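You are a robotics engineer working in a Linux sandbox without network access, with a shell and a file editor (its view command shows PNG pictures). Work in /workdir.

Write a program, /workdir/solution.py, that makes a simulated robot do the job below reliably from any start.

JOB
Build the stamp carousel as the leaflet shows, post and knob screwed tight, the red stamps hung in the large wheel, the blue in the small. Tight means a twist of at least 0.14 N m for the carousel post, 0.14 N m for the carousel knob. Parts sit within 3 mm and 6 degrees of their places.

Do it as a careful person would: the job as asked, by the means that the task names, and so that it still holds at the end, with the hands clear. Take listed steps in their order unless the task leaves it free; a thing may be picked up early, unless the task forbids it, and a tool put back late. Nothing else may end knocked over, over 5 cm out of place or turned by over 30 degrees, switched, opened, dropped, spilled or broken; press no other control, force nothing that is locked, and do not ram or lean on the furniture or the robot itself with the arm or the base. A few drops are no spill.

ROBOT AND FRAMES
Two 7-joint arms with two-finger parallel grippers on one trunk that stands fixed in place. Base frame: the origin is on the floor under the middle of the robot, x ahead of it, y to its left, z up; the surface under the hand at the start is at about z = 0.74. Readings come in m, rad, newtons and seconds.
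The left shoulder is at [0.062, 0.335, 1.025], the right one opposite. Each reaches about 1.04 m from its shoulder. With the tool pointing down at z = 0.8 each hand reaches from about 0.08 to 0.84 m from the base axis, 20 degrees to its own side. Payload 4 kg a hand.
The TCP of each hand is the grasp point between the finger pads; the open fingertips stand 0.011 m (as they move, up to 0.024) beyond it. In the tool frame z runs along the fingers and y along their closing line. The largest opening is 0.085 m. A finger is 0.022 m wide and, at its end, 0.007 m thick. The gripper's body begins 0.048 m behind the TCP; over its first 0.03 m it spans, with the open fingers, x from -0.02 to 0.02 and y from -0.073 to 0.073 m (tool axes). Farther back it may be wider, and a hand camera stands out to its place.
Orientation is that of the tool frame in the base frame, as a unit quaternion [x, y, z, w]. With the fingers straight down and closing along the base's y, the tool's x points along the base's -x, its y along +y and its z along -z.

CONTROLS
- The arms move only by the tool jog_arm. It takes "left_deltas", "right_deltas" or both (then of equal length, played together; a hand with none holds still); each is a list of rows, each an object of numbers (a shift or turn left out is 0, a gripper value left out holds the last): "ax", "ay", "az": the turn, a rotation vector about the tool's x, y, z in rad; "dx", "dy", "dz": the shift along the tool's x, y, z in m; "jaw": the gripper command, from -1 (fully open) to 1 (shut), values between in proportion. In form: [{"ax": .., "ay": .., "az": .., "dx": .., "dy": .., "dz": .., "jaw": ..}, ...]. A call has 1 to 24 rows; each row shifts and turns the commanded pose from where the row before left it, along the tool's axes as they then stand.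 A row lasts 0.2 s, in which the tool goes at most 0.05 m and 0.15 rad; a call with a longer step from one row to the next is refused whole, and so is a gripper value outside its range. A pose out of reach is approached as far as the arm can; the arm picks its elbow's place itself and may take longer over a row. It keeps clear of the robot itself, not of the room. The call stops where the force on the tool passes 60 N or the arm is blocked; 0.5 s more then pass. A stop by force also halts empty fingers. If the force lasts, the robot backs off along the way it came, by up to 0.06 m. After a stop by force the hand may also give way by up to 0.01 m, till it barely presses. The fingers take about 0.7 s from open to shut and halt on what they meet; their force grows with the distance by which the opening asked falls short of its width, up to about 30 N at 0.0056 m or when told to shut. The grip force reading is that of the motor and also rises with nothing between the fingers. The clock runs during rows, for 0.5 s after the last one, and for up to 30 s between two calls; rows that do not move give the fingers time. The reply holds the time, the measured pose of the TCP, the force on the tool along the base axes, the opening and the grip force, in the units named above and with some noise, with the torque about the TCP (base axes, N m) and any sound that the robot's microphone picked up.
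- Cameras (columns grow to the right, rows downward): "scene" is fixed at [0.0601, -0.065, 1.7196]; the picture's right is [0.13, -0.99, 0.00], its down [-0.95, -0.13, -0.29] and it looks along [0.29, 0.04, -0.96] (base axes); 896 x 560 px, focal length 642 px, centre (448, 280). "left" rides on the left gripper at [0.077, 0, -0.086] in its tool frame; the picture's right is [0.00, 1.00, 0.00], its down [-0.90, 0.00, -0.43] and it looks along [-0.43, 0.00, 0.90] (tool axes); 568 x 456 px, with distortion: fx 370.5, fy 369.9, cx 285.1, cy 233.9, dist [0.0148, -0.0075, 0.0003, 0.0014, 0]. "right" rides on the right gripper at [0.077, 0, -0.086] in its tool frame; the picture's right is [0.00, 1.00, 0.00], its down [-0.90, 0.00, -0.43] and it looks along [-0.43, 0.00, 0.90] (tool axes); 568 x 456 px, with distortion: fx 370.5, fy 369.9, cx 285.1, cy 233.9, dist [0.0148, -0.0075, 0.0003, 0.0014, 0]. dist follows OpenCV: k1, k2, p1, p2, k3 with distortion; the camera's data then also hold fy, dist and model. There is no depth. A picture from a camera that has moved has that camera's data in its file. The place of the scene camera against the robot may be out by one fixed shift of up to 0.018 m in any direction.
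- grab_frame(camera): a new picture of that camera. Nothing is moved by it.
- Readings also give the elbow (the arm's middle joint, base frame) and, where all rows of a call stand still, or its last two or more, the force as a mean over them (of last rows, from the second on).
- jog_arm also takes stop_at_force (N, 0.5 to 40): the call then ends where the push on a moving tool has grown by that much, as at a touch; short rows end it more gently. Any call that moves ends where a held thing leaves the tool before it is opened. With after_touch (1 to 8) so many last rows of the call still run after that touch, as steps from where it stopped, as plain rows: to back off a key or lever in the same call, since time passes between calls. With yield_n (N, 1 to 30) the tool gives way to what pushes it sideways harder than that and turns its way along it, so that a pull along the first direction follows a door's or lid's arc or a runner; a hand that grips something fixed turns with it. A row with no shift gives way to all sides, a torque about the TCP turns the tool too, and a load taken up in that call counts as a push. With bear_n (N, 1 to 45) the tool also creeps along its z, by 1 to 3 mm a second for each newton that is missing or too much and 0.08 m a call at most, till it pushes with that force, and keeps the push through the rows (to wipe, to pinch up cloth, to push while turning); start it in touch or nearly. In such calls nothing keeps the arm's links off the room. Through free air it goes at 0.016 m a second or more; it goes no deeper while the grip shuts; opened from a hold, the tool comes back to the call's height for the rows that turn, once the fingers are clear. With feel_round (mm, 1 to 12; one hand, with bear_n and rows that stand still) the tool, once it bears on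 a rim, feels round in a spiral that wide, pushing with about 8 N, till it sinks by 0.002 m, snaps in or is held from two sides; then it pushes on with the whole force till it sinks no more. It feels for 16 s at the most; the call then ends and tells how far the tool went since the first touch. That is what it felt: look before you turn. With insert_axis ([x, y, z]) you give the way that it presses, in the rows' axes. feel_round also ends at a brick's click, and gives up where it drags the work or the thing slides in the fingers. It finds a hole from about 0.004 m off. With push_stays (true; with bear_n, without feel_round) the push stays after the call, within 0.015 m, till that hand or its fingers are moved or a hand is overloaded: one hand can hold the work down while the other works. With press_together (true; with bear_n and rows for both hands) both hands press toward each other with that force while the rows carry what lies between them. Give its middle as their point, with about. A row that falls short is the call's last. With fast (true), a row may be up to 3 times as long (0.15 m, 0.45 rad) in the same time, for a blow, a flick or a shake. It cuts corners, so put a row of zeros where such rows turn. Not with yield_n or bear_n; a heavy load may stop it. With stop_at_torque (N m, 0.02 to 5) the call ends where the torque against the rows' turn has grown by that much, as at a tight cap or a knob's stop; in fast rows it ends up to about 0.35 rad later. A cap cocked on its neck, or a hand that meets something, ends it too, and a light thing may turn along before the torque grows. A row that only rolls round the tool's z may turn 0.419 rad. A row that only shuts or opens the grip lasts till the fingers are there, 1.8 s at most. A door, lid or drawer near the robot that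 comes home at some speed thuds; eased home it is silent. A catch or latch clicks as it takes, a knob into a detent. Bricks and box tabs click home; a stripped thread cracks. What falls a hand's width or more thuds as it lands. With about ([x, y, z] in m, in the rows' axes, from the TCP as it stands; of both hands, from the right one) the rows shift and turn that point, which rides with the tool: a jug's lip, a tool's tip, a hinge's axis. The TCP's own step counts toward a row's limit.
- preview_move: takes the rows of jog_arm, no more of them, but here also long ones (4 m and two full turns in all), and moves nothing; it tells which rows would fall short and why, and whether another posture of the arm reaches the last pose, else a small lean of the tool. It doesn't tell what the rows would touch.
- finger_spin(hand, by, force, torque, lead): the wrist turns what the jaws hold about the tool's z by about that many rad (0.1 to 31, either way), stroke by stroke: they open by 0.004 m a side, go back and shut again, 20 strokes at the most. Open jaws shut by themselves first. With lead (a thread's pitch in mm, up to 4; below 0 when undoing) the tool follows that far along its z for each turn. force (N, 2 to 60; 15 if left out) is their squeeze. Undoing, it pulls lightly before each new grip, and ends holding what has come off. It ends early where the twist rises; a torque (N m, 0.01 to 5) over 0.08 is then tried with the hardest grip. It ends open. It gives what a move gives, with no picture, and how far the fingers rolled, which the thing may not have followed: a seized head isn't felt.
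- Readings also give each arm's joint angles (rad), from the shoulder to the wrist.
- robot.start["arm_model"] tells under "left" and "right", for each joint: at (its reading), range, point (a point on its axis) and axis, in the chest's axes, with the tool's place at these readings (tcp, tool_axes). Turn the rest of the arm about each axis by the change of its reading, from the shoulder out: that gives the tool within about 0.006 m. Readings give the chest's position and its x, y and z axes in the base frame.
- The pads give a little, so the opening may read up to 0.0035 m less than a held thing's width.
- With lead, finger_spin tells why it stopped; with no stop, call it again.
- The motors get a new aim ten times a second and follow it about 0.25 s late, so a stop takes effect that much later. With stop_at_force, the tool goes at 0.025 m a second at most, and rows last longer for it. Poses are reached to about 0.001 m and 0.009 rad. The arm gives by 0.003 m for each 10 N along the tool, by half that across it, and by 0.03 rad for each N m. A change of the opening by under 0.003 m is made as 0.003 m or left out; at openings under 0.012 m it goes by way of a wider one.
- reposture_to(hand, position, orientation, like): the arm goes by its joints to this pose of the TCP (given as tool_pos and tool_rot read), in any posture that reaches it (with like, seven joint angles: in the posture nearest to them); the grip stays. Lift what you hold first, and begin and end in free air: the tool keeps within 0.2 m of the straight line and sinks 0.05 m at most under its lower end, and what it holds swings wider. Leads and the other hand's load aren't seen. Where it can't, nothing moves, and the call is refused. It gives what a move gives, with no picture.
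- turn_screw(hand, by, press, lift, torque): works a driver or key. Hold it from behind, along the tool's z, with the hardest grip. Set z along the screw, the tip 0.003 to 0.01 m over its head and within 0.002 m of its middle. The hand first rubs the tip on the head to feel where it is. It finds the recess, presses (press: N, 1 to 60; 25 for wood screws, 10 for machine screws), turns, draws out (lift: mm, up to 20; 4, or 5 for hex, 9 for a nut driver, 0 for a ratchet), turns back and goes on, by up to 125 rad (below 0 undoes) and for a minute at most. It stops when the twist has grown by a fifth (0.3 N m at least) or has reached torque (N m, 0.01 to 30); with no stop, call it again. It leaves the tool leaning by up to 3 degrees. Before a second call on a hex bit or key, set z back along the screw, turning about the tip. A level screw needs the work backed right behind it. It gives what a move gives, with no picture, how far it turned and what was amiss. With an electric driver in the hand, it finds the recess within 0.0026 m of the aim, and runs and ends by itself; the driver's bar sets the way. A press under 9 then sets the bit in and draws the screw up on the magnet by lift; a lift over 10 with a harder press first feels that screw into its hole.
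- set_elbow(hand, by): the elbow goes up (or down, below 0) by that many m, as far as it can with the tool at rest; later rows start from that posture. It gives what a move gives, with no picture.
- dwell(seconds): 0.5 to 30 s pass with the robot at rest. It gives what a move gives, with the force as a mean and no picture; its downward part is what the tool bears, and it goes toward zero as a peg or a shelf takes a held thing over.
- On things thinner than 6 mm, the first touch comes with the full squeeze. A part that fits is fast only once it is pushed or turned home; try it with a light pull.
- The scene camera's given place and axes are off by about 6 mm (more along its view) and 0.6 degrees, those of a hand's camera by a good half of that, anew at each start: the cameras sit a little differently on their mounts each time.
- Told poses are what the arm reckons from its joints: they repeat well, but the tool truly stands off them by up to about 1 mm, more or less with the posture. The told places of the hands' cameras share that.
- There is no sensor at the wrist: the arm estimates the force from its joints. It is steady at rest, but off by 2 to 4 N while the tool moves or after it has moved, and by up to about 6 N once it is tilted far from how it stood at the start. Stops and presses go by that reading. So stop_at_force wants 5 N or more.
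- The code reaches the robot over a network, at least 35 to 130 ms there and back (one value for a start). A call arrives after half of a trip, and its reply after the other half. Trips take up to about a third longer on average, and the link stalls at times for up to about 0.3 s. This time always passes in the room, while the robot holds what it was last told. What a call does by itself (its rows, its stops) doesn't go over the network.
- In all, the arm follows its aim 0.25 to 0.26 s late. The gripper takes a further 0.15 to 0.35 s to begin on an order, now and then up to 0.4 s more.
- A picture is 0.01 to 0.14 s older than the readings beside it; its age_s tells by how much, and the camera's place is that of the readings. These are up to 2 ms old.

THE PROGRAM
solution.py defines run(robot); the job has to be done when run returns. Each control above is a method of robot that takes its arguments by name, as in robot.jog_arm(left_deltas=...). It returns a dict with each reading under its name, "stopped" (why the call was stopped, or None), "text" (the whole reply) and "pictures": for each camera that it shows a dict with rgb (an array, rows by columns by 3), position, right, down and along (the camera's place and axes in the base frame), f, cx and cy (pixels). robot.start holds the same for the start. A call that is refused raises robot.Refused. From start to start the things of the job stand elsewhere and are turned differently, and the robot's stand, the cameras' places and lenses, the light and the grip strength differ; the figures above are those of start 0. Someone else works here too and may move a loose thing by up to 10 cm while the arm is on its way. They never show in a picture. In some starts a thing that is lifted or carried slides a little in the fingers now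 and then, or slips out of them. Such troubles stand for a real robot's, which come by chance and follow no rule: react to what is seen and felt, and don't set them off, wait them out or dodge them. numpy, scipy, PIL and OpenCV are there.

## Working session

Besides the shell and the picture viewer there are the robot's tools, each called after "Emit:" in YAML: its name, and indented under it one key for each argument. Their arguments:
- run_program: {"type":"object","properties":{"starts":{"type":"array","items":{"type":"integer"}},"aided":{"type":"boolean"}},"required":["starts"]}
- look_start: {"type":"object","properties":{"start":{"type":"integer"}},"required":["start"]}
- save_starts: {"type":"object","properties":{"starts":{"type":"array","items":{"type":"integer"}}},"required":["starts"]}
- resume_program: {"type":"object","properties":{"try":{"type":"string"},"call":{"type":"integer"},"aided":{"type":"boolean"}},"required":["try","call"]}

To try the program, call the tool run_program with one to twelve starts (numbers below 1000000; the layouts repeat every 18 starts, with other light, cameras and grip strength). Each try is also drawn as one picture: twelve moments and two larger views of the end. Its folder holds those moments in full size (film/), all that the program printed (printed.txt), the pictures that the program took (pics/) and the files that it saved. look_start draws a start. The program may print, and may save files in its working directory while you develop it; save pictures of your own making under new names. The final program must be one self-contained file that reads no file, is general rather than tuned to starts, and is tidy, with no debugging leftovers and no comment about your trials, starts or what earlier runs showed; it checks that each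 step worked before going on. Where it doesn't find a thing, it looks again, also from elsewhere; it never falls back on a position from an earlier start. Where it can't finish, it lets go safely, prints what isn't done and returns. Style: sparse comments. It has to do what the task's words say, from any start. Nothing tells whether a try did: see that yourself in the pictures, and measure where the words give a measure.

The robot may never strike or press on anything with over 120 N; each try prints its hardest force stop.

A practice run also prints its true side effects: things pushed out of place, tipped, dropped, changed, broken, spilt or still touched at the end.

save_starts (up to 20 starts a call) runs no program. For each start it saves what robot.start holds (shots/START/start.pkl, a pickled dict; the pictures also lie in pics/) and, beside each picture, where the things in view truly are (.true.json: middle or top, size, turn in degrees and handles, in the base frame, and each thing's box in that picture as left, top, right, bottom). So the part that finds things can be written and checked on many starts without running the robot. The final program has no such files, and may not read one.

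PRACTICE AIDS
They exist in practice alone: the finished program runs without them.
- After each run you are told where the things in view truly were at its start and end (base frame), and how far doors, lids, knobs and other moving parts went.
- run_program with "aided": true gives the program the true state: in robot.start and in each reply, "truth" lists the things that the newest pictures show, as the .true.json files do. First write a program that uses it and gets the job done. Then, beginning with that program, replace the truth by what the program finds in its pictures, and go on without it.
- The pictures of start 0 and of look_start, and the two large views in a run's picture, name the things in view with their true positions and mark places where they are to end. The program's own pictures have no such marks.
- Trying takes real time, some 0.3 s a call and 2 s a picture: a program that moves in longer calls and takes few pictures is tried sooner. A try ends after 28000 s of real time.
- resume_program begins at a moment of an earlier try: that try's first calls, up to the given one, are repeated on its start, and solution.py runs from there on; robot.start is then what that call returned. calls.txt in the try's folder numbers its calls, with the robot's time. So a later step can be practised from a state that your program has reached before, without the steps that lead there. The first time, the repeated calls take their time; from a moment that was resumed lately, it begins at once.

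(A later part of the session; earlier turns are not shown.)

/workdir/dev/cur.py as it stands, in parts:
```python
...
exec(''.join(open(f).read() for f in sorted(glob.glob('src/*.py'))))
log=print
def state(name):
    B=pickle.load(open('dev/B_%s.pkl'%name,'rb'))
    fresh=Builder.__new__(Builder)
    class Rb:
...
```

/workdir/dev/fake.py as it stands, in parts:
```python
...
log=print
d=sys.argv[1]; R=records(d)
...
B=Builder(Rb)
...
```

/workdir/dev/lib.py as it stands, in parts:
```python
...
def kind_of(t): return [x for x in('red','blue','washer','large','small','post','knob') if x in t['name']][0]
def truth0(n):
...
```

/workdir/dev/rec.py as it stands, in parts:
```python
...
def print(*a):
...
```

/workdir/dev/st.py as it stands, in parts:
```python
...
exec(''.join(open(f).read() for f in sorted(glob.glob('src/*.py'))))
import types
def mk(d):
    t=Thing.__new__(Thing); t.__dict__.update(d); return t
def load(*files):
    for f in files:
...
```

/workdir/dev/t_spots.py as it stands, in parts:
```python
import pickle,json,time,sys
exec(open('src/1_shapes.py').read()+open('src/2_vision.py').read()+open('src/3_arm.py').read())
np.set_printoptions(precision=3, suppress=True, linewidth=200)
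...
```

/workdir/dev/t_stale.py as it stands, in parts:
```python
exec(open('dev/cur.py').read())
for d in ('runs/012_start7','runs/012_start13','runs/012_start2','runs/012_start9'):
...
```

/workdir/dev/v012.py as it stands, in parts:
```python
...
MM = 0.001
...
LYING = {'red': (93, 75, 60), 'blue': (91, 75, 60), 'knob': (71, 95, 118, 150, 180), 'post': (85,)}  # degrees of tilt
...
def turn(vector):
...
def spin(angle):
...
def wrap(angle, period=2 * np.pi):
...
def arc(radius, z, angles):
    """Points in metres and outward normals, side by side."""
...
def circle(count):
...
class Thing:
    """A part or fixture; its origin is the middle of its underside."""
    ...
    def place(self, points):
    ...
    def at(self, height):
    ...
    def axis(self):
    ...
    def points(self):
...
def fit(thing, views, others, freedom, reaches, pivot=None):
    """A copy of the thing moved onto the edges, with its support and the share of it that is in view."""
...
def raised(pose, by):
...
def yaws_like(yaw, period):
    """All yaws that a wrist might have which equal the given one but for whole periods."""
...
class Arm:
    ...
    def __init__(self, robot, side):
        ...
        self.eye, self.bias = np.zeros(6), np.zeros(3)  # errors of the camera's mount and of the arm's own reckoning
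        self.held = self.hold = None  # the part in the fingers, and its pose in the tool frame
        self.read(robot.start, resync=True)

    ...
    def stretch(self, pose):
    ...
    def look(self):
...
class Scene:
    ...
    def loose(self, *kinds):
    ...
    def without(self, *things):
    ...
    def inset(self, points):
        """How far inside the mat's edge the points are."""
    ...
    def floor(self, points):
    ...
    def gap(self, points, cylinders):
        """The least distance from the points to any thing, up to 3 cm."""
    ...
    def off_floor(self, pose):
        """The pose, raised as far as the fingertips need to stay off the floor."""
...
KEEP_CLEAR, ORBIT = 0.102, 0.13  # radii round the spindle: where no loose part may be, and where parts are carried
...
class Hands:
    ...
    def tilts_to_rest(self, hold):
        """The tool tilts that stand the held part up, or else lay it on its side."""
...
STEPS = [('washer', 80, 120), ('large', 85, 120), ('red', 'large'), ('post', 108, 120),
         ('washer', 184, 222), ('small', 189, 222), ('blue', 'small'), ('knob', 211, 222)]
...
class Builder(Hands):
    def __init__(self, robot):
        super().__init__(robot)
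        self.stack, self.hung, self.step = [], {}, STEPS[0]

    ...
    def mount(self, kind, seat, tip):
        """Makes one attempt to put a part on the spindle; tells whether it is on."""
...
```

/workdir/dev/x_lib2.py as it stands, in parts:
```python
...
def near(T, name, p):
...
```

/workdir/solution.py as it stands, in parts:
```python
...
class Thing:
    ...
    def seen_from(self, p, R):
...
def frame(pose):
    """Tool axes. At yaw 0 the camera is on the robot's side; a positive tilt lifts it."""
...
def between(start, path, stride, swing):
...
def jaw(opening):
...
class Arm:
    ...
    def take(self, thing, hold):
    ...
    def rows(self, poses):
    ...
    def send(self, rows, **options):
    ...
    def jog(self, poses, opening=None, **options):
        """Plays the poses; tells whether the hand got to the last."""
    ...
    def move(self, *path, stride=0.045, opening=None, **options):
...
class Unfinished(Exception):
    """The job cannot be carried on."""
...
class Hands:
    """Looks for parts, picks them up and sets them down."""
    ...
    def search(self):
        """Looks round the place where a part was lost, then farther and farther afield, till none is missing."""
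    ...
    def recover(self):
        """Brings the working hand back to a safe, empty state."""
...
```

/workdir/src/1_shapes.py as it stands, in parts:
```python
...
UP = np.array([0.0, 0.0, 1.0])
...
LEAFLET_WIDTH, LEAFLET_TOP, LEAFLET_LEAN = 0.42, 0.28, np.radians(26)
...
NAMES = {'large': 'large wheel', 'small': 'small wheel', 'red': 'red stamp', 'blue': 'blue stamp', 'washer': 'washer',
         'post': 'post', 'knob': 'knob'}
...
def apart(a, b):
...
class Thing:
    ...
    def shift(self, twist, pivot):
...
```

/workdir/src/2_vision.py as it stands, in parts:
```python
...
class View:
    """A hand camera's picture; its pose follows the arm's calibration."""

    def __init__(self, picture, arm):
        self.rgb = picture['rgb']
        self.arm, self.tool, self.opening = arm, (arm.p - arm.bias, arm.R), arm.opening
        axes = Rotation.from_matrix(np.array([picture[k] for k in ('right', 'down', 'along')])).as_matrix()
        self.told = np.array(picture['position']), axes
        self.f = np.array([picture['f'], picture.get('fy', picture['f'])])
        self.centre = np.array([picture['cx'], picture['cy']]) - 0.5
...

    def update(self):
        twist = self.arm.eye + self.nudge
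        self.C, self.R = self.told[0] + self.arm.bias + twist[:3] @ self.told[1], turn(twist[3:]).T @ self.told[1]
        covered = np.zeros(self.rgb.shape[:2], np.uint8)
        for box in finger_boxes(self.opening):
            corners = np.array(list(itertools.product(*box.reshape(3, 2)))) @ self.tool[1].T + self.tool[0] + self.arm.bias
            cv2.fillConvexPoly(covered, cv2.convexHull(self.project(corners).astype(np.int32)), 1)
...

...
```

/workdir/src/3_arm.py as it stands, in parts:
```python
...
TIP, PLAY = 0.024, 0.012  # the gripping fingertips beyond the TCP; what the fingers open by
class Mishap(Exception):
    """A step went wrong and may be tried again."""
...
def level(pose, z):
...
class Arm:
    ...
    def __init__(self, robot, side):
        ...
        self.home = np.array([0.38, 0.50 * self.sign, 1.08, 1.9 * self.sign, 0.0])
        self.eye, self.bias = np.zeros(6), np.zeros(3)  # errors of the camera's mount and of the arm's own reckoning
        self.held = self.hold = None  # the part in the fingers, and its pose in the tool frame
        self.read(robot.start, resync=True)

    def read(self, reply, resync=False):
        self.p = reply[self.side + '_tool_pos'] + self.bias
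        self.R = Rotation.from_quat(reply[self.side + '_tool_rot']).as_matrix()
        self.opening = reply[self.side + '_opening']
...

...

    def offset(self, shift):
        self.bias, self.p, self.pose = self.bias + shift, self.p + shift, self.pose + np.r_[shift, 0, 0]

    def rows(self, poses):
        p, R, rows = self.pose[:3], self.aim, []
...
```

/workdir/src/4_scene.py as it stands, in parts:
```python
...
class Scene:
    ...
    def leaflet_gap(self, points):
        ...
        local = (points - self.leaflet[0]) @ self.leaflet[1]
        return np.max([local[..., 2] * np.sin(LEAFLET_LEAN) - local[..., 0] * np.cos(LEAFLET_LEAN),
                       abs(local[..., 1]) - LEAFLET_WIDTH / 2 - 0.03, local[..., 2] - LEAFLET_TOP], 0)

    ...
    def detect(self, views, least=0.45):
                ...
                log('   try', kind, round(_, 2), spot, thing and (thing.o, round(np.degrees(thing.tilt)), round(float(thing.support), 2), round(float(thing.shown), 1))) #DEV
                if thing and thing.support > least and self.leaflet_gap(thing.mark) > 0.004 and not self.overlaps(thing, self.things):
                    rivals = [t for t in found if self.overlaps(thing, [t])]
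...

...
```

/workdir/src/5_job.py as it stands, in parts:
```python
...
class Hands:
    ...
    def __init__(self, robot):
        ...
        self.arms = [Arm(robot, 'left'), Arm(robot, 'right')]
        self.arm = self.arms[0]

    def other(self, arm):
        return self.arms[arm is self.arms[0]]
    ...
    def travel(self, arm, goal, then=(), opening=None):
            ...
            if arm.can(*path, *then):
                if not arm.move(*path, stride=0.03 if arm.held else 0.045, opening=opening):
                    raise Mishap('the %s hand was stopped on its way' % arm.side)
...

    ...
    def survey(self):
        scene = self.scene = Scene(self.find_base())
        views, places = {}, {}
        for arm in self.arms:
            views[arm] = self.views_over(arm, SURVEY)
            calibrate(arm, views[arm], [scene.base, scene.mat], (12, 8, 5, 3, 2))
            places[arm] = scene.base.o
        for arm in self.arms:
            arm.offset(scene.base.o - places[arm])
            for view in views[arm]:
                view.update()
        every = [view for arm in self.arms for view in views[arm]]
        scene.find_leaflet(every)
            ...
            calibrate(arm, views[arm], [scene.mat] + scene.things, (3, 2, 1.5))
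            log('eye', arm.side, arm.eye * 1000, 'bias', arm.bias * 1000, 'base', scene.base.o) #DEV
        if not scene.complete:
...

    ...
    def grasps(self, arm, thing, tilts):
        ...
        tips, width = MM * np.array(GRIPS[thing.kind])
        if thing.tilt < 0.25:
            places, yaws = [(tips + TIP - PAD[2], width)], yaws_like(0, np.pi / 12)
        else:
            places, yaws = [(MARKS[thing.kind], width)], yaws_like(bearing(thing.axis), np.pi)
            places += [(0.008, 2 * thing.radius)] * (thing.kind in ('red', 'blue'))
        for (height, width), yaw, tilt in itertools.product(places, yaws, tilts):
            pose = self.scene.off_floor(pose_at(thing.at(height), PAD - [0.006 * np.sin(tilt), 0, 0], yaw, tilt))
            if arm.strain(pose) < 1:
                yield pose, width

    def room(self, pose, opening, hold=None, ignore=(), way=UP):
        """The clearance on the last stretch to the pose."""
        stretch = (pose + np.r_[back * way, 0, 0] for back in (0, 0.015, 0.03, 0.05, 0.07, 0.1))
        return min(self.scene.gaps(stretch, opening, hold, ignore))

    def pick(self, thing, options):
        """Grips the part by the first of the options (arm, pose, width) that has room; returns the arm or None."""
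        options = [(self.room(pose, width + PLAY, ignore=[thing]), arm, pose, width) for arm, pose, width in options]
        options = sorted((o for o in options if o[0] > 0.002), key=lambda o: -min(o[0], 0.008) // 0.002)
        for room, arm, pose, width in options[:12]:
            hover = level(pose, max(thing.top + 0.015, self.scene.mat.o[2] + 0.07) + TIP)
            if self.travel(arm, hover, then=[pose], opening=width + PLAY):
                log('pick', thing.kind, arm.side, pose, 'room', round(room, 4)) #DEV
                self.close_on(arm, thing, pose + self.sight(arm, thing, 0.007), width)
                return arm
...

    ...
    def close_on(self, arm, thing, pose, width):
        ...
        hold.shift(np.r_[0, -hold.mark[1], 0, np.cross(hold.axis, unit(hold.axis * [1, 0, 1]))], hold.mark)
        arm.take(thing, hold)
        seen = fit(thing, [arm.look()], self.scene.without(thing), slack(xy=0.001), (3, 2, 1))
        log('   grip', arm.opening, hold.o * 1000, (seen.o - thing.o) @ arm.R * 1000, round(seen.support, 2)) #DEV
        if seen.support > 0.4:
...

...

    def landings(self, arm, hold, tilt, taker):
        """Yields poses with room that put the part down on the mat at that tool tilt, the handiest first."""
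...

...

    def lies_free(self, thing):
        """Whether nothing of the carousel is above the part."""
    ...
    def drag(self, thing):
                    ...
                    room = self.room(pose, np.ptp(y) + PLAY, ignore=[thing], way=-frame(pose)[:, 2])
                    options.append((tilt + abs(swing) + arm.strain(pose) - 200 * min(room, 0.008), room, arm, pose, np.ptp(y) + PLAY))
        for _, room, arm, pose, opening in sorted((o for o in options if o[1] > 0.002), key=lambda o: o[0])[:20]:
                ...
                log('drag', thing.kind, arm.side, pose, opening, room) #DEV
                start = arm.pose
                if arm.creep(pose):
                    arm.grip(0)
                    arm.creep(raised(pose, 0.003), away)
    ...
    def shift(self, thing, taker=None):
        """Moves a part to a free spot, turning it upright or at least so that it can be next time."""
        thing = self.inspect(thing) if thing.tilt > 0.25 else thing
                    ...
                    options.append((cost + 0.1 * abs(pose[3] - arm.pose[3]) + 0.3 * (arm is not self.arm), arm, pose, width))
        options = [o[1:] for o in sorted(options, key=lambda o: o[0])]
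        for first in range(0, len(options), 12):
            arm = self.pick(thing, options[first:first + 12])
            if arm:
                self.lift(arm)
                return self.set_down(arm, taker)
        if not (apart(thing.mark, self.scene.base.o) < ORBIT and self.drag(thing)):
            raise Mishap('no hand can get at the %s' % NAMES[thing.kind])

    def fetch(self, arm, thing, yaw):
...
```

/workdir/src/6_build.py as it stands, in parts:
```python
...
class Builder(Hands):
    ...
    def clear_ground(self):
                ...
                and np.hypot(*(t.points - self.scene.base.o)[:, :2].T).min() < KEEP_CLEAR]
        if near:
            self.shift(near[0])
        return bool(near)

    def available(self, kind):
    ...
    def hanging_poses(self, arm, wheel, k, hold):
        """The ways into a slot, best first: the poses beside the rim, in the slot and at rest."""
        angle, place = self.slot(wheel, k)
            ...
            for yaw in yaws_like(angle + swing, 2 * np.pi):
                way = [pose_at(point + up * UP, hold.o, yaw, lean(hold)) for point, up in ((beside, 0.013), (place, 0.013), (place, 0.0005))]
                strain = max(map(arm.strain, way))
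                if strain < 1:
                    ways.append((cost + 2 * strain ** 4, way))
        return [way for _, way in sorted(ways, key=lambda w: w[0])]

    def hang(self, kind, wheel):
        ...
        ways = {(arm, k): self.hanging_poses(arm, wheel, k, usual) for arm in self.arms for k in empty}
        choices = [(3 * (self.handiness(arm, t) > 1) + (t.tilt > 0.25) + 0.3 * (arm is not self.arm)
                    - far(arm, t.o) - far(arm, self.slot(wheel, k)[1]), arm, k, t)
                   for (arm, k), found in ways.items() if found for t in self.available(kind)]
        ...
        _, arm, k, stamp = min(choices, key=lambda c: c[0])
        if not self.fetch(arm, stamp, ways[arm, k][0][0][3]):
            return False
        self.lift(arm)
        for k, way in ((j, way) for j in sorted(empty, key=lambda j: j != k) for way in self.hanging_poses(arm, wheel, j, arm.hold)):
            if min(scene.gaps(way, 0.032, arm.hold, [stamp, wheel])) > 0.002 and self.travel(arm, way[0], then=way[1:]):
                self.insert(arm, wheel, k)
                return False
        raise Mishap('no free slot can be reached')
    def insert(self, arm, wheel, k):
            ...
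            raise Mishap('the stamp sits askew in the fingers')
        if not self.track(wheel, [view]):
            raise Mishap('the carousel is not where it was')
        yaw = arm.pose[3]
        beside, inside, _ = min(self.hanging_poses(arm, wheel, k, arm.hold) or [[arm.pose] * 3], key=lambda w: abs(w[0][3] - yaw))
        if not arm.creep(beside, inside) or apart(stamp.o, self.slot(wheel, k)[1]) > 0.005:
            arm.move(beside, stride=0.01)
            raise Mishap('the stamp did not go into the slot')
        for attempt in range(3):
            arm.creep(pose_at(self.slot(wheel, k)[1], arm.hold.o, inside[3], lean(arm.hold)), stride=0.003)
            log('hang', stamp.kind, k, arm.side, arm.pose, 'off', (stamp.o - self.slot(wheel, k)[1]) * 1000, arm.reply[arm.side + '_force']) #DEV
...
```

```bash
cd /workdir && python - <<'E'
import re
def sub(f,a,b,c=1):
    s=open(f).read(); assert s.count(a)>=1,(f,a); assert c!=1 or s.count(a)==1,(f,a,s.count(a)); open(f,'w').write(s.replace(a,b))
f='src/2_vision.py'
sub(f,'''    """A hand camera's picture; its pose follows the arm's calibration."""''','''    """A hand camera's picture. Its pose comes from the tool's, which is told more exactly, and from the calibrated mount."""''')
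sub(f,'''        self.arm, self.tool, self.opening = arm, (arm.p - arm.bias, arm.R), arm.opening
        axes = Rotation.from_matrix(np.array([picture[k] for k in ('right', 'down', 'along')])).as_matrix()
        self.told = np.array(picture['position']), axes
''','''        self.arm, self.tool, self.opening = arm, (arm.p, arm.R), arm.opening
''')
sub(f,'''        twist = self.arm.eye + self.nudge
        self.C, self.R = self.told[0] + self.arm.bias + twist[:3] @ self.told[1], turn(twist[3:]).T @ self.told[1]
''','''        twist, (p, R), (place, axes) = self.arm.eye + self.nudge, self.tool, self.arm.mount
        self.C, self.R = p + R @ (place + twist[:3] @ axes), turn(twist[3:]).T @ axes @ R.T
''')
sub(f,''' @ self.tool[1].T + self.tool[0] + self.arm.bias''',''' @ R.T + p''')
f='src/3_arm.py'
sub(f,'''        self.eye, self.bias = np.zeros(6), np.zeros(3)  # errors of the camera's mount and of the arm's own reckoning
''','')
sub(f,'''        self.read(robot.start, resync=True)
''','''        self.read(robot.start, resync=True)
        camera = robot.start['pictures'][side]
        axes = Rotation.from_matrix(np.array([camera[k] for k in ('right', 'down', 'along')])).as_matrix()
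        self.mount, self.eye = ((camera['position'] - self.p) @ self.R, axes @ self.R), np.zeros(6)  # as told, and its error
''')
sub(f,'''reply[self.side + '_tool_pos'] + self.bias''','''np.array(reply[self.side + '_tool_pos'])''')
sub(f,'''    def offset(self, shift):
        self.bias, self.p, self.pose = self.bias + shift, self.p + shift, self.pose + np.r_[shift, 0, 0]

''','')
f='src/5_job.py'
sub(f,'''        views, places = {}, {}
''','''        views = {}
''')
sub(f,'''            places[arm] = scene.base.o
        for arm in self.arms:
            arm.offset(scene.base.o - places[arm])
            for view in views[arm]:
                view.update()
''','''            log('first', arm.side, scene.base.o * 1000) #DEV
''')
sub(f,''' 'bias', arm.bias * 1000, 'base', scene.base.o)''',''' 'base', scene.base.o * 1000)''')
E
cat >> dev/fake.py <<'E'
n=int(d.split('start')[1]); T=truth0(n); H={'red':.062,'blue':.062,'washer':.005,'knob':.033,'post':.114,'large':.022,'small':.022}
E=[]
for t in B.scene.loose():
    c=t.at(H[t.kind]/2); e=[(c-x['centre'])*1000 for x in T if any(k in x['name'] for k in H) and 'foot' not in x['name'] and kind_of(x)==t.kind]
    if e: e=min(e,key=np.linalg.norm); E+=[e]*bool(np.linalg.norm(e)<30)
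E=np.array(E); print('ERR',len(E),E.mean(0),E.std(0),np.abs(E).max(0),'support',np.mean([t.support for t in B.scene.loose()]))
E
for s in 7 9 13 2; do python dev/fake.py runs/012_start$s | grep -e first -e eye -e ERR -e knob | grep -v try; done
```

```text
first left [473.462 110.162 749.   ]
first right [472.895 110.15  749.   ]
eye left [-0.992  1.607 -1.288  1.672 -3.109 -1.023] base [473.459 110.026 749.   ]
eye right [ 0.219  2.406 -0.811  1.565 -1.226 -2.283] base [472.838 110.261 749.   ]
   knob [ 0.305 -0.177  0.749] 0 0.71
ERR 16 [-0.295  0.09   0.094] [0.604 0.609 0.195] [1.457 1.448 0.5  ] support 0.8238335418319811
first left [473.434  10.333 749.   ]
first right [473.615   9.912 749.   ]
eye left [-4.057 -1.901 -3.072  4.234 -3.755  1.361] base [473.385  10.239 749.   ]
eye right [-1.536 -3.336  1.309 -4.722 -1.081 -6.929] base [473.63   10.004 749.   ]
   knob [0.356 0.127 0.749] 0 0.84
ERR 16 [0.438 0.098 0.14 ] [0.565 0.79  0.212] [1.334 1.629 0.5  ] support 0.833385608082647
first left [522.13   60.134 749.   ]
first right [522.778  59.871 749.   ]
eye left [  1.142  -0.019 -11.488  -0.23    0.48   -0.802] base [522.155  59.989 749.   ]
eye right [ 2.291  1.737 -5.604 -3.894  1.098  3.858] base [522.86   59.967 749.   ]
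   knob [0.739 0.023 0.768] 121 0.73
ERR 16 [-0.176 -0.166  0.179] [0.824 0.762 0.467] [1.741 1.202 1.871] support 0.8106706614223205
first left [523.169 -89.902 749.   ]
first right [523.383 -90.085 749.   ]
eye left [ 1.016 -0.417 -1.481 -1.058  0.106 -0.647] base [523.159 -89.943 749.   ]
eye right [-1.176  3.611 -0.069  7.003 -4.418  0.998] base [523.37  -90.008 749.   ]
   knob [0.457 0.048 0.749] 0 0.88
ERR 16 [ 0.215 -0.047  0.094] [0.582 0.728 0.195] [1.414 1.134 0.5  ] support 0.8291356092918081
```

```bash
cd /workdir && cat > dev/sub.py <<'E'
def sub(f,a,b,c=1):
    f={'1':'src/1_shapes.py','2':'src/2_vision.py','3':'src/3_arm.py','4':'src/4_scene.py','5':'src/5_job.py','6':'src/6_build.py'}.get(str(f),f)
    s=open(f).read(); assert s.count(a)>=1,(f,a); assert c!=1 or s.count(a)==1,(f,a,s.count(a)); open(f,'w').write(s.replace(a,b))
E
python - <<'E'
exec(open('dev/sub.py').read())
sub(4,'''local[..., 2] * np.sin(LEAFLET_LEAN) - local[..., 0] * np.cos(LEAFLET_LEAN),''','''local[..., 2] * np.sin(LEAFLET_LEAN) - local[..., 0] * np.cos(LEAFLET_LEAN) - 0.002,''')
sub(4,'''self.leaflet_gap(thing.mark) > 0.004''','''self.leaflet_gap(thing.mark) > 0.002''')
sub(5,'''        self.arm = self.arms[0]

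''','''        self.arm, self.tried = self.arms[0], []

''')
sub(5,'''stride=0.03 if arm.held else 0.045''','''stride=0.02 if arm.held else 0.045''')
sub(5,'''        """Grips the part by the first of the options (arm, pose, width) that has room; returns the arm or None."""
        options = [(self.room(pose, width + PLAY, ignore=[thing]), arm, pose, width) for arm, pose, width in options]
        options = sorted((o for o in options if o[0] > 0.002), key=lambda o: -min(o[0], 0.008) // 0.002)
        for room, arm, pose, width in options[:12]:
            hover = level(pose, max(thing.top + 0.015, self.scene.mat.o[2] + 0.07) + TIP)
            if self.travel(arm, hover, then=[pose], opening=width + PLAY):
                log('pick', thing.kind, arm.side, pose, 'room', round(room, 4)) #DEV
''','''        """Grips the part by the best of the options (cost, arm, pose, width) that has room; returns the arm or None."""
        ranked = []
        for cost, arm, pose, width in options:
            room = self.room(pose, width + PLAY, ignore=[thing])
            if room > 0.002:
                ranked.append((cost - 800 * min(room, 0.008) + 5 * self.tries(pose), arm, pose, width))
        for _, arm, pose, width in sorted(ranked, key=lambda o: o[0])[:30]:
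            hover = level(pose, max(thing.top + 0.015, self.scene.mat.o[2] + 0.07) + TIP)
            if self.travel(arm, hover, then=[pose], opening=width + PLAY):
                log('pick', thing.kind, arm.side, pose, 'room', round(self.room(pose, width + PLAY, ignore=[thing]), 4), len(ranked)) #DEV
                self.tried.append(pose)
''')
sub(5,'''    def pick(self, thing, options):''','''    def tries(self, pose):
        """How often a hand has been there, so that what failed is not simply repeated."""
        return sum((abs(pose - old) < [0.006, 0.006, 0.006, 0.1, 0.1]).all() for old in self.tried)

    def pick(self, thing, options):''')
sub(5,'''arm.strain(pose) - 200 * min(room, 0.008), room,''','''arm.strain(pose) + self.tries(pose) - 200 * min(room, 0.008), room,''')
sub(5,'''                start = arm.pose
                if arm.creep(pose):''','''                start = arm.pose
                self.tried.append(pose)
                if arm.creep(pose):''')
sub(5,'''        """Moves a part to a free spot, turning it upright or at least so that it can be next time."""''','''        """Moves a part to a free spot, upright or at least so that it can be stood up next; tells whether a hand got at it."""''')
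sub(5,'''        options = [o[1:] for o in sorted(options, key=lambda o: o[0])]
        for first in range(0, len(options), 12):
            arm = self.pick(thing, options[first:first + 12])
            if arm:
                self.lift(arm)
                return self.set_down(arm, taker)
        if not (apart(thing.mark, self.scene.base.o) < ORBIT and self.drag(thing)):
            raise Mishap('no hand can get at the %s' % NAMES[thing.kind])
''','''        arm = self.pick(thing, options)
        if arm is None:
            return apart(thing.mark, self.scene.base.o) < ORBIT and self.drag(thing)
        self.lift(arm)
        self.set_down(arm, taker)
        return True
''')
sub(5,'''        if thing.tilt < 0.25:
            options = sorted(self.grasps(arm, thing, [0]),
                             key=lambda o: abs(o[0][3] - yaw) + abs(o[0][3] - arm.pose[3]) + 3 * arm.strain(o[0]) ** 2)
            if self.pick(thing, [(arm, *option) for option in options]):
                return True
        self.shift(thing, arm)
        return False
''','''        options = [(abs(pose[3] - yaw) + abs(pose[3] - arm.pose[3]) + 3 * arm.strain(pose) ** 2, arm, pose, width)
                   for pose, width in self.grasps(arm, thing, [0])]
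        if thing.tilt < 0.25 and self.pick(thing, options):
            return True
        if not self.shift(thing, arm):
            raise Mishap('no hand can get at the %s' % NAMES[thing.kind])
        return False
''')
sub(6,'''        if near:
            self.shift(near[0])
        return bool(near)
''','''        if near and not self.shift(near[0]):
            raise Mishap('no hand can get at the %s' % NAMES[near[0].kind])
        return bool(near)

    def stand_up(self):
        """Sees to one tipped part, while there is most room for that; tells whether none was left that can be got at."""
        return not any(self.shift(t) for t in self.scene.loose() if t.tilt > 0.25 and t in self.scene.things)
''')
sub(6,'''        """The ways into a slot, best first: the poses beside the rim, in the slot and at rest."""''','''        """The ways into a slot, best first: a cost, and the poses beside the rim and in the slot."""''')
sub(6,'''                way = [pose_at(point + up * UP, hold.o, yaw, lean(hold)) for point, up in ((beside, 0.013), (place, 0.013), (place, 0.0005))]
                strain = max(map(arm.strain, way))
                if strain < 1:
                    ways.append((cost + 2 * strain ** 4, way))
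        return [way for _, way in sorted(ways, key=lambda w: w[0])]
''','''                way = [pose_at(point + up * UP, hold.o, yaw, lean(hold)) for point, up in ((beside, 0.013), (place, 0.013), (place, 0.0005))]
                strain = max(map(arm.strain, way))
                if strain < 1:
                    ways.append((cost + 2 * strain ** 4 + self.tries(way[0]), way))
        return sorted(ways, key=lambda w: w[0])
''')
sub(6,'''the poses beside the rim and in the slot."""''','''the poses beside the rim, in the slot and at rest."""''')
sub(6,'''(t.tilt > 0.25) + 0.3 * (arm is not self.arm)
                    - far''','''(t.tilt > 0.25) + 0.3 * (arm is not self.arm) + 0.5 * found[0][0]
                    - far''')
sub(6,'''ways[arm, k][0][0][3]):''','''ways[arm, k][0][1][0][3]):''')
sub(6,'''key=lambda j: j != k) for way in self''','''key=lambda j: j != k) for _, way in self''')
sub(6,'''                self.insert(arm, wheel, k)
''','''                self.tried.append(way[0])
                self.insert(arm, wheel, k)
''')
sub(6,'''        if not self.track(wheel, [view]):
            raise Mishap('the carousel is not where it was')
        yaw = arm.pose[3]
        beside, inside, _ = min(self.hanging_poses(arm, wheel, k, arm.hold) or [[arm.pose] * 3], key=lambda w: abs(w[0][3] - yaw))
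''','''        yaw = arm.pose[3]
        facing = np.cos(yaw - self.slot(wheel, k)[0]) < 0  # from the far side, the fingers hide the wheel
        if facing and not self.track(wheel, [view]):
            raise Mishap('the carousel is not where it was')
        ways = [way for _, way in self.hanging_poses(arm, wheel, k, arm.hold)]
        beside, inside, _ = min(ways or [[arm.pose] * 3], key=lambda way: abs(way[0][3] - yaw))
''')
E
grep -n "def frame" -A3 src/3_arm.py; sed -n '/def do/,$p' src/6_build.py
```

```text
12:def frame(pose):
13-    """Tool axes. At yaw 0 the camera is on the robot's side; a positive tilt lifts it."""
14-    return spin(pose[3]) @ turn([0, np.pi + pose[4], 0])
15-
    def do(self, step):
        self.step, trouble, mishaps = step, False, 0
        for _ in range(60):
            try:
                if trouble:
                    self.recover()
                    trouble = False
                    self.search()
                if not self.clear_ground() and (self.hang if len(step) == 2 else self.mount)(*step):
                    return
            except Mishap as mishap:
                print('Trying again: %s.' % mishap)
                trouble, mishaps = True, mishaps + 1
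                if mishaps > 12:
                    break
        raise Unfinished('the %s could not be put in place' % NAMES[step[0]])

    def review(self):
        """Looks the carousel over and hangs again any stamp that has come out."""
        self.examine(self.views_over(self.arm, SURVEY[3:]), 0.56)
        for step in STEPS:
            if len(step) == 2:
                self.do(step)


def run(robot):
    builder = Builder(robot)
    to_do = [(NAMES[step[0]] + 's' * (len(step) == 2), functools.partial(builder.do, step)) for step in STEPS]
    to_do = [('finding the parts', builder.survey)] + to_do + [('the last check', builder.review)]
    try:
        while to_do:
            to_do[0][1]()
            del to_do[0]
        print('The carousel is built.')
    except (Unfinished, Mishap, robot.Refused) as reason:
        print('Stopped: %s. Not done: %s.' % (reason, ', '.join(name for name, _ in to_do)))
    builder.leave()
```

```bash
cd /workdir && python - <<'E'
exec(open('dev/sub.py').read())
sub(6,'''        facing = np.cos(yaw - self.slot(wheel, k)[0]) < 0  # from the far side, the fingers hide the wheel
        if facing and not''','''        in_view = np.cos(yaw - self.slot(wheel, k)[0]) > 0  # else the fingers hide the wheel
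        if in_view and not''')
s=open('src/6_build.py').read()
i=s.index('    def do(self, step):'); j=s.index('    def review(self):')
s=s[:i]+'''    def persist(self, attempt, patience):
        """Repeats the attempt, recovering from so many mishaps, till it says that it is done; tells whether it did."""
        trouble = False
        for _ in range(60):
            try:
                if trouble:
                    self.recover()
                    trouble = False
                    self.search()
                if patience < 0:
                    break
                if attempt():
                    return True
            except Mishap as mishap:
                print('Trying again: %s.' % mishap)
                trouble, patience = True, patience - 1
        return False

    def do(self, step):
        self.step = step
        self.persist(self.stand_up, 2)
        if not self.persist(lambda: not self.clear_ground() and (self.hang if len(step) == 2 else self.mount)(*step), 12):
            raise Unfinished('the %s could not be put in place' % NAMES[step[0]])

'''+s[j:]
open('src/6_build.py','w').write(s)
E
cat > dev/snap.py <<'E'


# ---- dev snapshots
import sys as _sys, types as _ty, pickle as _pk2
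_m = _sys.modules['snap'] = _ty.ModuleType('snap')
for _c in (Thing, Scene, Arm, Builder):
    _c.__module__ = 'snap'; setattr(_m, _c.__name__, _c)
def _snap(B):
    keep = B.robot, [a.reply for a in B.arms]
    for x in [B] + B.arms: x.robot = None
    for a in B.arms: a.reply = None
    try: _pk2.dump(B, open('B_%d.pkl' % _st['n'], 'wb'))
    finally:
        for x in [B] + B.arms: x.robot = keep[0]
        for a, r in zip(B.arms, keep[1]): a.reply = r
def _hook(name):
    f = getattr(Builder, name)
    def g(B, *a, **k):
        _snap(B); return f(B, *a, **k)
    setattr(Builder, name, g)
for _n in ('shift', 'search', 'set_down', 'mount', 'hang', 'review'): _hook(_n)
E
cat > dev/inject.py <<'E'


# ---- dev: lets go of parts on purpose
_rng = None; _drops = {}; _send = Arm.send; _travel = Hands.travel; _plan = {}
def _tr(B, arm, goal, then=(), opening=None):
    global _rng
    if _rng is None: _rng = np.random.default_rng(int(B.scene.base.o[0] * 1e7) + int(B.scene.base.o[1] * 1e7 + 1e7))
    _plan.clear()
    if arm.held and _drops.get(arm.held.kind, 0) < INJECT[arm.held.kind][0] and _rng.random() < INJECT[arm.held.kind][1]:
        _plan['share'] = _rng.random()
    try: return _travel(B, arm, goal, then, opening)
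    finally: _plan.clear()
_move = Arm.move
def _mv(arm, *path, stride=0.045, opening=None, **o):
    if arm.held and 'share' in _plan:
        poses = [pose for a, b in zip((arm.pose, *path), path) for pose in (*between(a, [b], stride, 0.135), b)]
        k = int(_plan.pop('share') * len(poses)); first = max(0, k - 12)
        _drops[arm.held.kind] = _drops.get(arm.held.kind, 0) + 1
        for i in range(0, first, 24): arm.jog(poses[i:min(first, i + 24)])
        part = poses[first:k + 3]; rows = arm.rows(part); rows[k - first]['jaw'] = jaw(arm.opening + 0.008)
        print('INJECT', arm.held.kind, poses[k])
        arm.send(rows + [{}] * 2); arm.send([{'jaw': 1}]); arm.read(arm.robot.dwell(seconds=2), resync=True)
        if arm.dropped: raise Mishap('the %s slipped out of the fingers' % NAMES[arm.held.kind])
        return _move(arm, path[-1], stride=stride)
    return _move(arm, *path, stride=stride, opening=opening, **o)
Arm.move = _mv; Hands.travel = _tr
INJECT = {'washer': (2, 0.5), 'large': (1, 0.6), 'small': (1, 0.6), 'red': (2, 0.3), 'blue': (2, 0.5), 'post': (1, 0.8), 'knob': (1, 0.8)}
E
cat > build.sh <<'E'
#!/bin/bash
cd /workdir
if [ "$1" = final ]; then cat src/*.py | grep -v '#DEV' > solution.py; else cat src/*.py dev/snap.py "$@" dev/rec.py > solution.py; fi
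python -m py_compile solution.py && wc -l solution.py
E
python - <<'E'
exec(open('dev/sub.py').read())
s=open('dev/cur.py').read()
s=s.replace("def state(name):\n    B=pickle.load(open('dev/B_%s.pkl'%name,'rb'))\n    fresh=Builder.__new__(Builder)","import types\nsys.modules['snap']=types.ModuleType('snap'); sys.modules['snap'].__dict__.update(Thing=Thing,Scene=Scene,Arm=Arm,Builder=Builder)\ndef state(name):\n    B=pickle.load(open('runs/%s/B_%s.pkl'%tuple(name.rsplit('_',1)),'rb'))")
open('dev/cur.py','w').write(s)
E
cat > dev/t_tipped.py <<'E'
exec(open('dev/fake.py').read().replace('log=print','log=lambda *a:None').split("n=int(d.split")[0])
log=print
Hands.inspect=lambda s,t:t; Hands.sight=lambda *a:np.zeros(5); Hands.check_hold=lambda *a:None; Arm.look=lambda a:None; Arm.grip=lambda a,o:None
Arm.can=lambda a,*p:all(a.strain(x)<1.02 for x in p)
def mv(a,*path,**k):
    a.pose=path[-1]; a.p=a.pose[:3]; a.R=frame(a.pose)
    if a.held: a.take(a.held,a.hold)
    return True
Arm.move=mv
def close_on(B,arm,thing,pose,width): arm.move(pose); arm.take(thing,thing.seen_from(arm.p,arm.R)); arm.opening=width
Hands.close_on=close_on
print([(t.kind,t.o,round(np.degrees(t.tilt))) for t in B.scene.loose() if t.tilt>0.25], B.scene.complete)
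t=time.time(); B.persist(B.stand_up,2); print(time.time()-t,[(t.kind,t.o,round(np.degrees(t.tilt))) for t in B.scene.loose() if t.tilt>0.25])
E
for d in 012_start9 012_start13 010_start0 009_start1 009_start12 008_start5; do echo == $d; python dev/t_tipped.py runs/$d 2>&1 | tail -12; done
```

```text
== 012_start9
8.296329498291016
[('red', array([ 0.615, -0.026,  0.752]), 63), ('red', array([0.405, 0.337, 0.755]), 94)] True
pick red right [ 0.618 -0.026  0.772 -3.12   0.4  ] room 0.0241 18
set down red right [ 0.338 -0.221  0.78  -3.665 -0.13 ] [ 0.328 -0.215  0.764] 93.00000000000001
pick red right [ 0.379 -0.244  0.776 -3.665 -0.8  ] room 0.0106 49
set down red right [ 0.434 -0.266  0.807 -1.571  0.823] [ 0.434 -0.25   0.749] 0.0
pick red left [ 0.402  0.396  0.766  4.758 -0.8  ] room 0.03 47
set down red left [0.406 0.256 0.807 4.189 0.844] [0.414 0.27  0.749] 1.4787793334710982e-06
8.222640037536621 []
== 012_start13
7.968623399734497
[('knob', array([0.739, 0.023, 0.768]), 121)] True
pick knob left [ 0.711  0.021  0.772  0.072 -0.6  ] room 0.0069 10
set down knob left [0.462 0.2   0.78  2.618 0.266] [0.449 0.208 0.757] 71.00000000000004
pick knob left [ 0.475  0.193  0.781  2.618 -0.6  ] room 0.018 17
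set down knob left [0.443 0.193 0.785 1.571 0.639] [0.443 0.18  0.749] 1.7075472925031877e-06
3.076578378677368 []
== 010_start0
Trying again: there is no free spot for the blue stamp.
Trying again: there is no free spot for the blue stamp.
Trying again: there is no free spot for the blue stamp.
Trying again: there is no free spot for the blue stamp.
Trying again: there is no free spot for the blue stamp.
Trying again: there is no free spot for the blue stamp.
Trying again: there is no free spot for the blue stamp.
Trying again: there is no free spot for the blue stamp.
Trying again: there is no free spot for the blue stamp.
Trying again: there is no free spot for the blue stamp.
Trying again: there is no free spot for the blue stamp.
87.60065650939941 [('blue', array([ 0.572, -0.144,  1.082]), 92)]
== 009_start1
7.528277397155762
[('blue', array([ 0.349, -0.175,  0.751]), 91)] True
pick blue left [ 0.29  -0.175  0.766  0.007 -0.8  ] room 0.03 39
set down blue left [ 0.404 -0.164  0.808  1.571  0.782] [ 0.404 -0.179  0.749] 8.537736462515939e-07
1.864927053451538 []
== 009_start12
7.592594385147095
[('red', array([0.33 , 0.277, 0.755]), 94)] True
pick red left [0.331 0.336 0.766 1.555 0.8  ] room 0.03 37
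set down red left [ 0.401  0.206  0.807  2.094 -0.837] [0.393 0.22  0.749] 8.537736462515939e-07
1.6804885864257812 []
== 008_start5
20.706088066101074
[('red', array([0.681, 0.178, 0.755]), 95)] True
0.0008718967437744141 [('red', array([0.681, 0.178, 0.755]), 95)]
```

```bash
cd /workdir && python dev/t_tipped.py runs/010_start0 2>&1 | head -30 | cut -c1-200
```

```text
8.564487218856812
[('red', array([0.323, 0.283, 0.756]), 95), ('blue', array([ 0.572, -0.144,  0.752]), 92)] True
pick red left [0.32  0.342 0.766 1.621 0.8  ] room 0.03 33
set down red left [ 0.343  0.184  0.807  1.571 -0.852] [0.343 0.2   0.749] 0.0
pick blue right [ 0.578 -0.144  0.768 -3.15   0.2  ] room 0.0108 18
Trying again: there is no free spot for the blue stamp.
Trying again: there is no free spot for the blue stamp.
Trying again: there is no free spot for the blue stamp.
Trying again: there is no free spot for the blue stamp.
Trying again: there is no free spot for the blue stamp.
Trying again: there is no free spot for the blue stamp.
Trying again: there is no free spot for the blue stamp.
Trying again: there is no free spot for the blue stamp.
Trying again: there is no free spot for the blue stamp.
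Trying again: there is no free spot for the blue stamp.
Trying again: there is no free spot for the blue stamp.
Trying again: there is no free spot for the blue stamp.
Trying again: there is no free spot for the blue stamp.
Trying again: there is no free spot for the blue stamp.
Trying again: there is no free spot for the blue stamp.
Trying again: there is no free spot for the blue stamp.
Trying again: there is no free spot for the blue stamp.
Trying again: there is no free spot for the blue stamp.
Trying again: there is no free spot for the blue stamp.
Trying again: there is no free spot for the blue stamp.
Trying again: there is no free spot for the blue stamp.
Trying again: there is no free spot for the blue stamp.
Trying again: there is no free spot for the blue stamp.
Trying again: there is no free spot for the blue stamp.
Trying again: there is no free spot for the blue stamp.
```

```bash
cd /workdir && cat > /tmp/t.py <<'E'
src=open('dev/t_tipped.py').read().split("t=time.time(); B.persist")[0]; exec(src)
B.stand_up()
try: B.stand_up()
except Mishap as e: print(e)
arm=B.arm; scene=B.scene; hold=arm.hold
print(B.tilts_to_rest(hold), lean(hold), hold.o, hold.axis)
for tilt in B.tilts_to_rest(hold):
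    axes=frame([0,0,0,0,tilt]); model = Thing(hold.kind, axes @ hold.o, axes @ hold.R)
    middle = (model.points.min(0) + model.points.max(0)) / 2
    size, height = np.hypot(*(model.points - middle)[:, :2].T).max(), middle[2] - model.bottom
    print(size,height,model.axis)
    cylinders = scene.without(arm.held)
    for x in np.arange(0.12, -0.13, -0.02):
        row=''
        for y in np.arange(0.26, -0.27, -0.02):
            spot = scene.mat.place(np.array([x,y,0])); free = scene.gap(spot + arc(size / MM + 10, 10, circle(24))[:, :3], cylinders)
            row+= 'e' if scene.inset(spot) < size + 0.012 else 'c' if apart(spot, scene.base.o) < KEEP_CLEAR + size + 0.02 else 'x' if free<0.01 else 'a' if arm.stretch(np.r_[spot + 0.08 * UP, 0, 0])>0.9 else '.'
        print(row)
E
python /tmp/t.py runs/010_start0 2>&1 | cut -c1-200
```

```text
9.409302711486816
[('red', array([0.323, 0.283, 0.756]), 95), ('blue', array([ 0.572, -0.144,  0.752]), 92)] True
pick red left [0.32  0.342 0.766 1.621 0.8  ] room 0.03 33
set down red left [ 0.343  0.184  0.807  1.571 -0.852] [0.343 0.2   0.749] 0.0
pick blue right [ 0.578 -0.144  0.768 -3.15   0.2  ] room 0.0108 18
there is no free spot for the blue stamp
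[np.float64(0.21742528841191433)] 1.8056749077267542 [-0.009  0.     0.015] [0.973 0.    0.233]
0.03285779802061051 0.012087382670732075 [-1.     0.    -0.017]
eeeeeeeeeeeeeeeeeeeeeeeeeee
exxxxxxcccccccccccccxxxxxxe
exxxxxcccccccccccccccxxxxxe
exxxxxcccccccccccccccxxxxxe
exxxxxcccccccccccccccxxxxxe
exxxxxcccccccccccccccxxxxxe
exxxxxcccccccccccccccxxxxxe
exxxxxcccccccccccccccxxxxxe
exxxxxcccccccccccccccxxxxxe
e.xxx..cccccccccccccxxxxx.e
exxxxxx.cccccccccccxxxxxxxe
exxxxxxxxccccccccc.xxx.xxxe
eeeeeeeeeeeeeeeeeeeeeeeeeee
```

```bash
cd /workdir && python - <<'E'
exec(open('dev/sub.py').read())
s=open('src/5_job.py').read()
i=s.index('    def landings('); j=s.index('    def lies_free(')
s=s[:i]+'''    def landings(self, arm, tilt, taker, margin):
        """Yields poses with that much room which put the held part on the mat at that tool tilt, the handiest first."""
        scene, hold, options, axes = self.scene, arm.hold, [], frame([0, 0, 0, 0, tilt])
        model = Thing(hold.kind, axes @ hold.o, axes @ hold.R)
        middle = (model.points.min(0) + model.points.max(0)) / 2
        size, height = np.hypot(*(model.points - middle)[:, :2].T).max(), middle[2] - model.bottom
        cylinders, upright = scene.without(arm.held), model.tilt < 0.25
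        for cell in itertools.product(np.arange(-0.12, 0.13, 0.02), np.arange(-0.26, 0.27, 0.02), [0]):
            spot = scene.mat.place(np.array(cell))
            spare, awkward = apart(spot, scene.base.o) - KEEP_CLEAR - size, taker.stretch(np.r_[spot + 0.08 * UP, 0, 0])
            if (scene.inset(spot) < min(size, 0.04) + margin or (upright and spare < 2 * margin) or awkward > 0.9
                    or scene.gap(spot[None] + 0.005 * UP, cylinders) < min(hold.radius + margin, 0.03)):
                continue
            free = min(spare + 0.01, scene.gap(spot + arc(size / MM + 10, 10, circle(24))[:, :3], cylinders))
            cost = 2 * apart(spot, arm.pose) + awkward ** 2 - 30 * free + 8 * max(0.0, -cell[0] - 0.03)  # away from the table's edge
            for yaw in yaws_like(0, np.pi / 6):
                pose = scene.off_floor(pose_at(spot + height * UP, middle @ axes, yaw, tilt))
                if arm.strain(pose) < 0.9:
                    options.append((cost + 0.15 * abs(yaw - arm.pose[3]) + arm.strain(pose) ** 2, pose))
        for _, pose in sorted(options, key=lambda o: o[0]):
            again = scene.off_floor(pose_at(pose[:3] + frame(pose) @ hold.mark, PAD, pose[3], 0.8 * np.sign(model.axis[0])))
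            if (self.room(pose, 0.04, hold, [arm.held]) > margin
                    and (upright or (arm.strain(again) < 0.9 and self.room(again, 0.04, ignore=[arm.held]) > margin))):
                yield pose

    def tilts_to_rest(self, hold):
        """The tool tilts that stand the held part up, or else lay it on its side."""
        sides = [lean(hold) + k * np.radians(LYING[hold.kind][0]) for k in (-1, 1) if hold.kind in LYING]
        return [tilt for tilt in [lean(hold)] + sorted(wrap(np.array(sides)), key=abs) if abs(tilt) < 1.0]

    def set_down(self, arm, taker=None):
        """Puts the held part on a free spot that the taker reaches, upright if it can be, or else back where it was."""
        thing, scene = arm.held, self.scene
        spots = [itertools.islice(self.landings(arm, tilt, taker or arm, margin), 10)
                 for tilt in self.tilts_to_rest(arm.hold) for margin in (0.01, 0.005)]
        pose = next((p for p in itertools.chain(*spots, [arm.taken_at]) if self.travel(arm, raised(p, 0.03), then=[p])), None)
        if pose is None:
            raise Mishap('there is no free spot for the %s' % NAMES[thing.kind])
        spot, upright = thing.o, thing.tilt < 0.25
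        self.check_hold(arm, arm.look())
        if upright and thing.tilt > 0.02:
            arm.move(pose_at(spot, arm.hold.o, pose[3], np.clip(lean(arm.hold), pose[4] - 0.25, pose[4] + 0.25)))
        rest = scene.off_floor(raised(arm.pose, scene.floor(thing.o) - thing.bottom))
        if arm.creep(raised(rest, 0.004)):
            arm.creep(rest, stride=0.0015)
        log('set down', thing.kind, arm.side, arm.pose, thing.o, np.degrees(thing.tilt)) #DEV
        self.release(arm)
        thing.R = spin(thing.yaw) if upright else thing.R
        thing.o = thing.o + (scene.floor(thing.o) - thing.bottom) * UP
        self.sight(arm, thing, 0.015)

'''+s[j:]
open('src/5_job.py','w').write(s)
sub(5,'''        stretch = (pose + np.r_[back * way, 0, 0] for back in (0, 0.015, 0.03, 0.05, 0.07, 0.1))
        return min(self.scene.gaps(stretch, opening, hold, ignore))
''','''        least, stretch = 1.0, (pose + np.r_[back * way, 0, 0] for back in (0, 0.015, 0.03, 0.05, 0.07, 0.1))
        for gap in self.scene.gaps(stretch, opening, hold, ignore):
            least = min(least, gap)
            if least < 0.002:
                break
        return least
''')
sub(5,'''        arm.take(thing, hold)
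        seen = fit(thing, [arm.look()]''','''        arm.take(thing, hold)
        arm.taken_at = arm.pose
        seen = fit(thing, [arm.look()]''')
sub(3,'''        self.held = self.hold = None  # the part in the fingers, and its pose in the tool frame''','''        self.held = self.hold = self.taken_at = None  # the part in the fingers, its pose in the tool frame, the hand's when it took it''')
sub(6,'''        trouble = False
        for _ in range(60):
            try:
                if trouble:
                    self.recover()
                    trouble = False
                    self.search()
                if patience < 0:
                    break
                if attempt():
                    return True
            except Mishap as mishap:
                print('Trying again: %s.' % mishap)
                trouble, patience = True, patience - 1
        return False
''','''        for _ in range(60):
            try:
                if self.troubled:
                    self.recover()
                    self.search()
                    self.troubled = False
                if attempt():
                    return True
            except Mishap as mishap:
                print('Trouble: %s.' % mishap)
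                self.troubled, patience = True, patience - 1
                if patience < 0:
                    break
        return False
''')
sub(6,'''        self.stack, self.hung, self.step = [], {}, STEPS[0]''','''        self.stack, self.hung, self.step, self.troubled = [], {}, STEPS[0], False''')
E
sed -i 's/arm.opening=width$/arm.opening=width; arm.taken_at=pose/' dev/t_tipped.py
for d in 012_start9 012_start13 010_start0 009_start1 009_start12; do echo == $d; python dev/t_tipped.py runs/$d 2>&1 | tail -12; done
```

```text
== 012_start9
8.458326578140259
[('red', array([ 0.615, -0.026,  0.752]), 63), ('red', array([0.405, 0.337, 0.755]), 94)] True
pick red right [ 0.618 -0.026  0.772 -3.12   0.4  ] room 0.0241 18
set down red right [ 0.338 -0.221  0.78  -3.665 -0.13 ] [ 0.328 -0.215  0.764] 93.00000000000001
pick red right [ 0.379 -0.244  0.776 -3.665 -0.8  ] room 0.0106 49
set down red right [ 0.434 -0.266  0.807 -1.571  0.823] [ 0.434 -0.25   0.749] 0.0
pick red left [ 0.402  0.396  0.766  4.758 -0.8  ] room 0.03 47
set down red left [0.406 0.256 0.807 4.189 0.844] [0.414 0.27  0.749] 1.4787793334710982e-06
8.622506141662598 []
== 012_start13
7.827516078948975
[('knob', array([0.739, 0.023, 0.768]), 121)] True
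pick knob left [ 0.711  0.021  0.772  0.072 -0.6  ] room 0.0069 10
set down knob left [0.462 0.2   0.78  2.618 0.266] [0.449 0.208 0.757] 71.00000000000004
pick knob left [ 0.475  0.193  0.781  2.618 -0.6  ] room 0.018 17
set down knob left [0.443 0.193 0.785 1.571 0.639] [0.443 0.18  0.749] 1.7075472925031877e-06
3.135058641433716 []
== 010_start0
9.17857027053833
[('red', array([0.323, 0.283, 0.756]), 95), ('blue', array([ 0.572, -0.144,  0.752]), 92)] True
pick red left [0.32  0.342 0.766 1.621 0.8  ] room 0.03 33
set down red left [ 0.343  0.184  0.807  1.571 -0.852] [0.343 0.2   0.749] 0.0
pick blue right [ 0.578 -0.144  0.768 -3.15   0.2  ] room 0.0108 18
set down blue right [ 0.321  0.113  0.778 -3.665  0.217] [0.316 0.115 0.761] 91.00000000000001
pick blue right [ 0.366  0.087  0.776 -3.665 -0.6  ] room 0.0107 47
set down blue right [ 0.363  0.104  0.806 -1.571  0.988] [0.363 0.12  0.749] 0.0
21.483250617980957 []
== 009_start1
8.256187438964844
[('blue', array([ 0.349, -0.175,  0.751]), 91)] True
pick blue left [ 0.29  -0.175  0.766  0.007 -0.8  ] room 0.03 39
set down blue left [ 0.404 -0.164  0.808  1.571  0.782] [ 0.404 -0.179  0.749] 8.537736462515939e-07
1.3950812816619873 []
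== 009_start12
7.993369817733765
[('red', array([0.33 , 0.277, 0.755]), 94)] True
pick red left [0.331 0.336 0.766 1.555 0.8  ] room 0.03 37
set down red left [ 0.401  0.206  0.807  2.094 -0.837] [0.393 0.22  0.749] 8.537736462515939e-07
1.2398450374603271 []
```

```bash
cd /workdir && ./build.sh && cat src/*.py > dev/v013.py
```

```text
1524 solution.py
```

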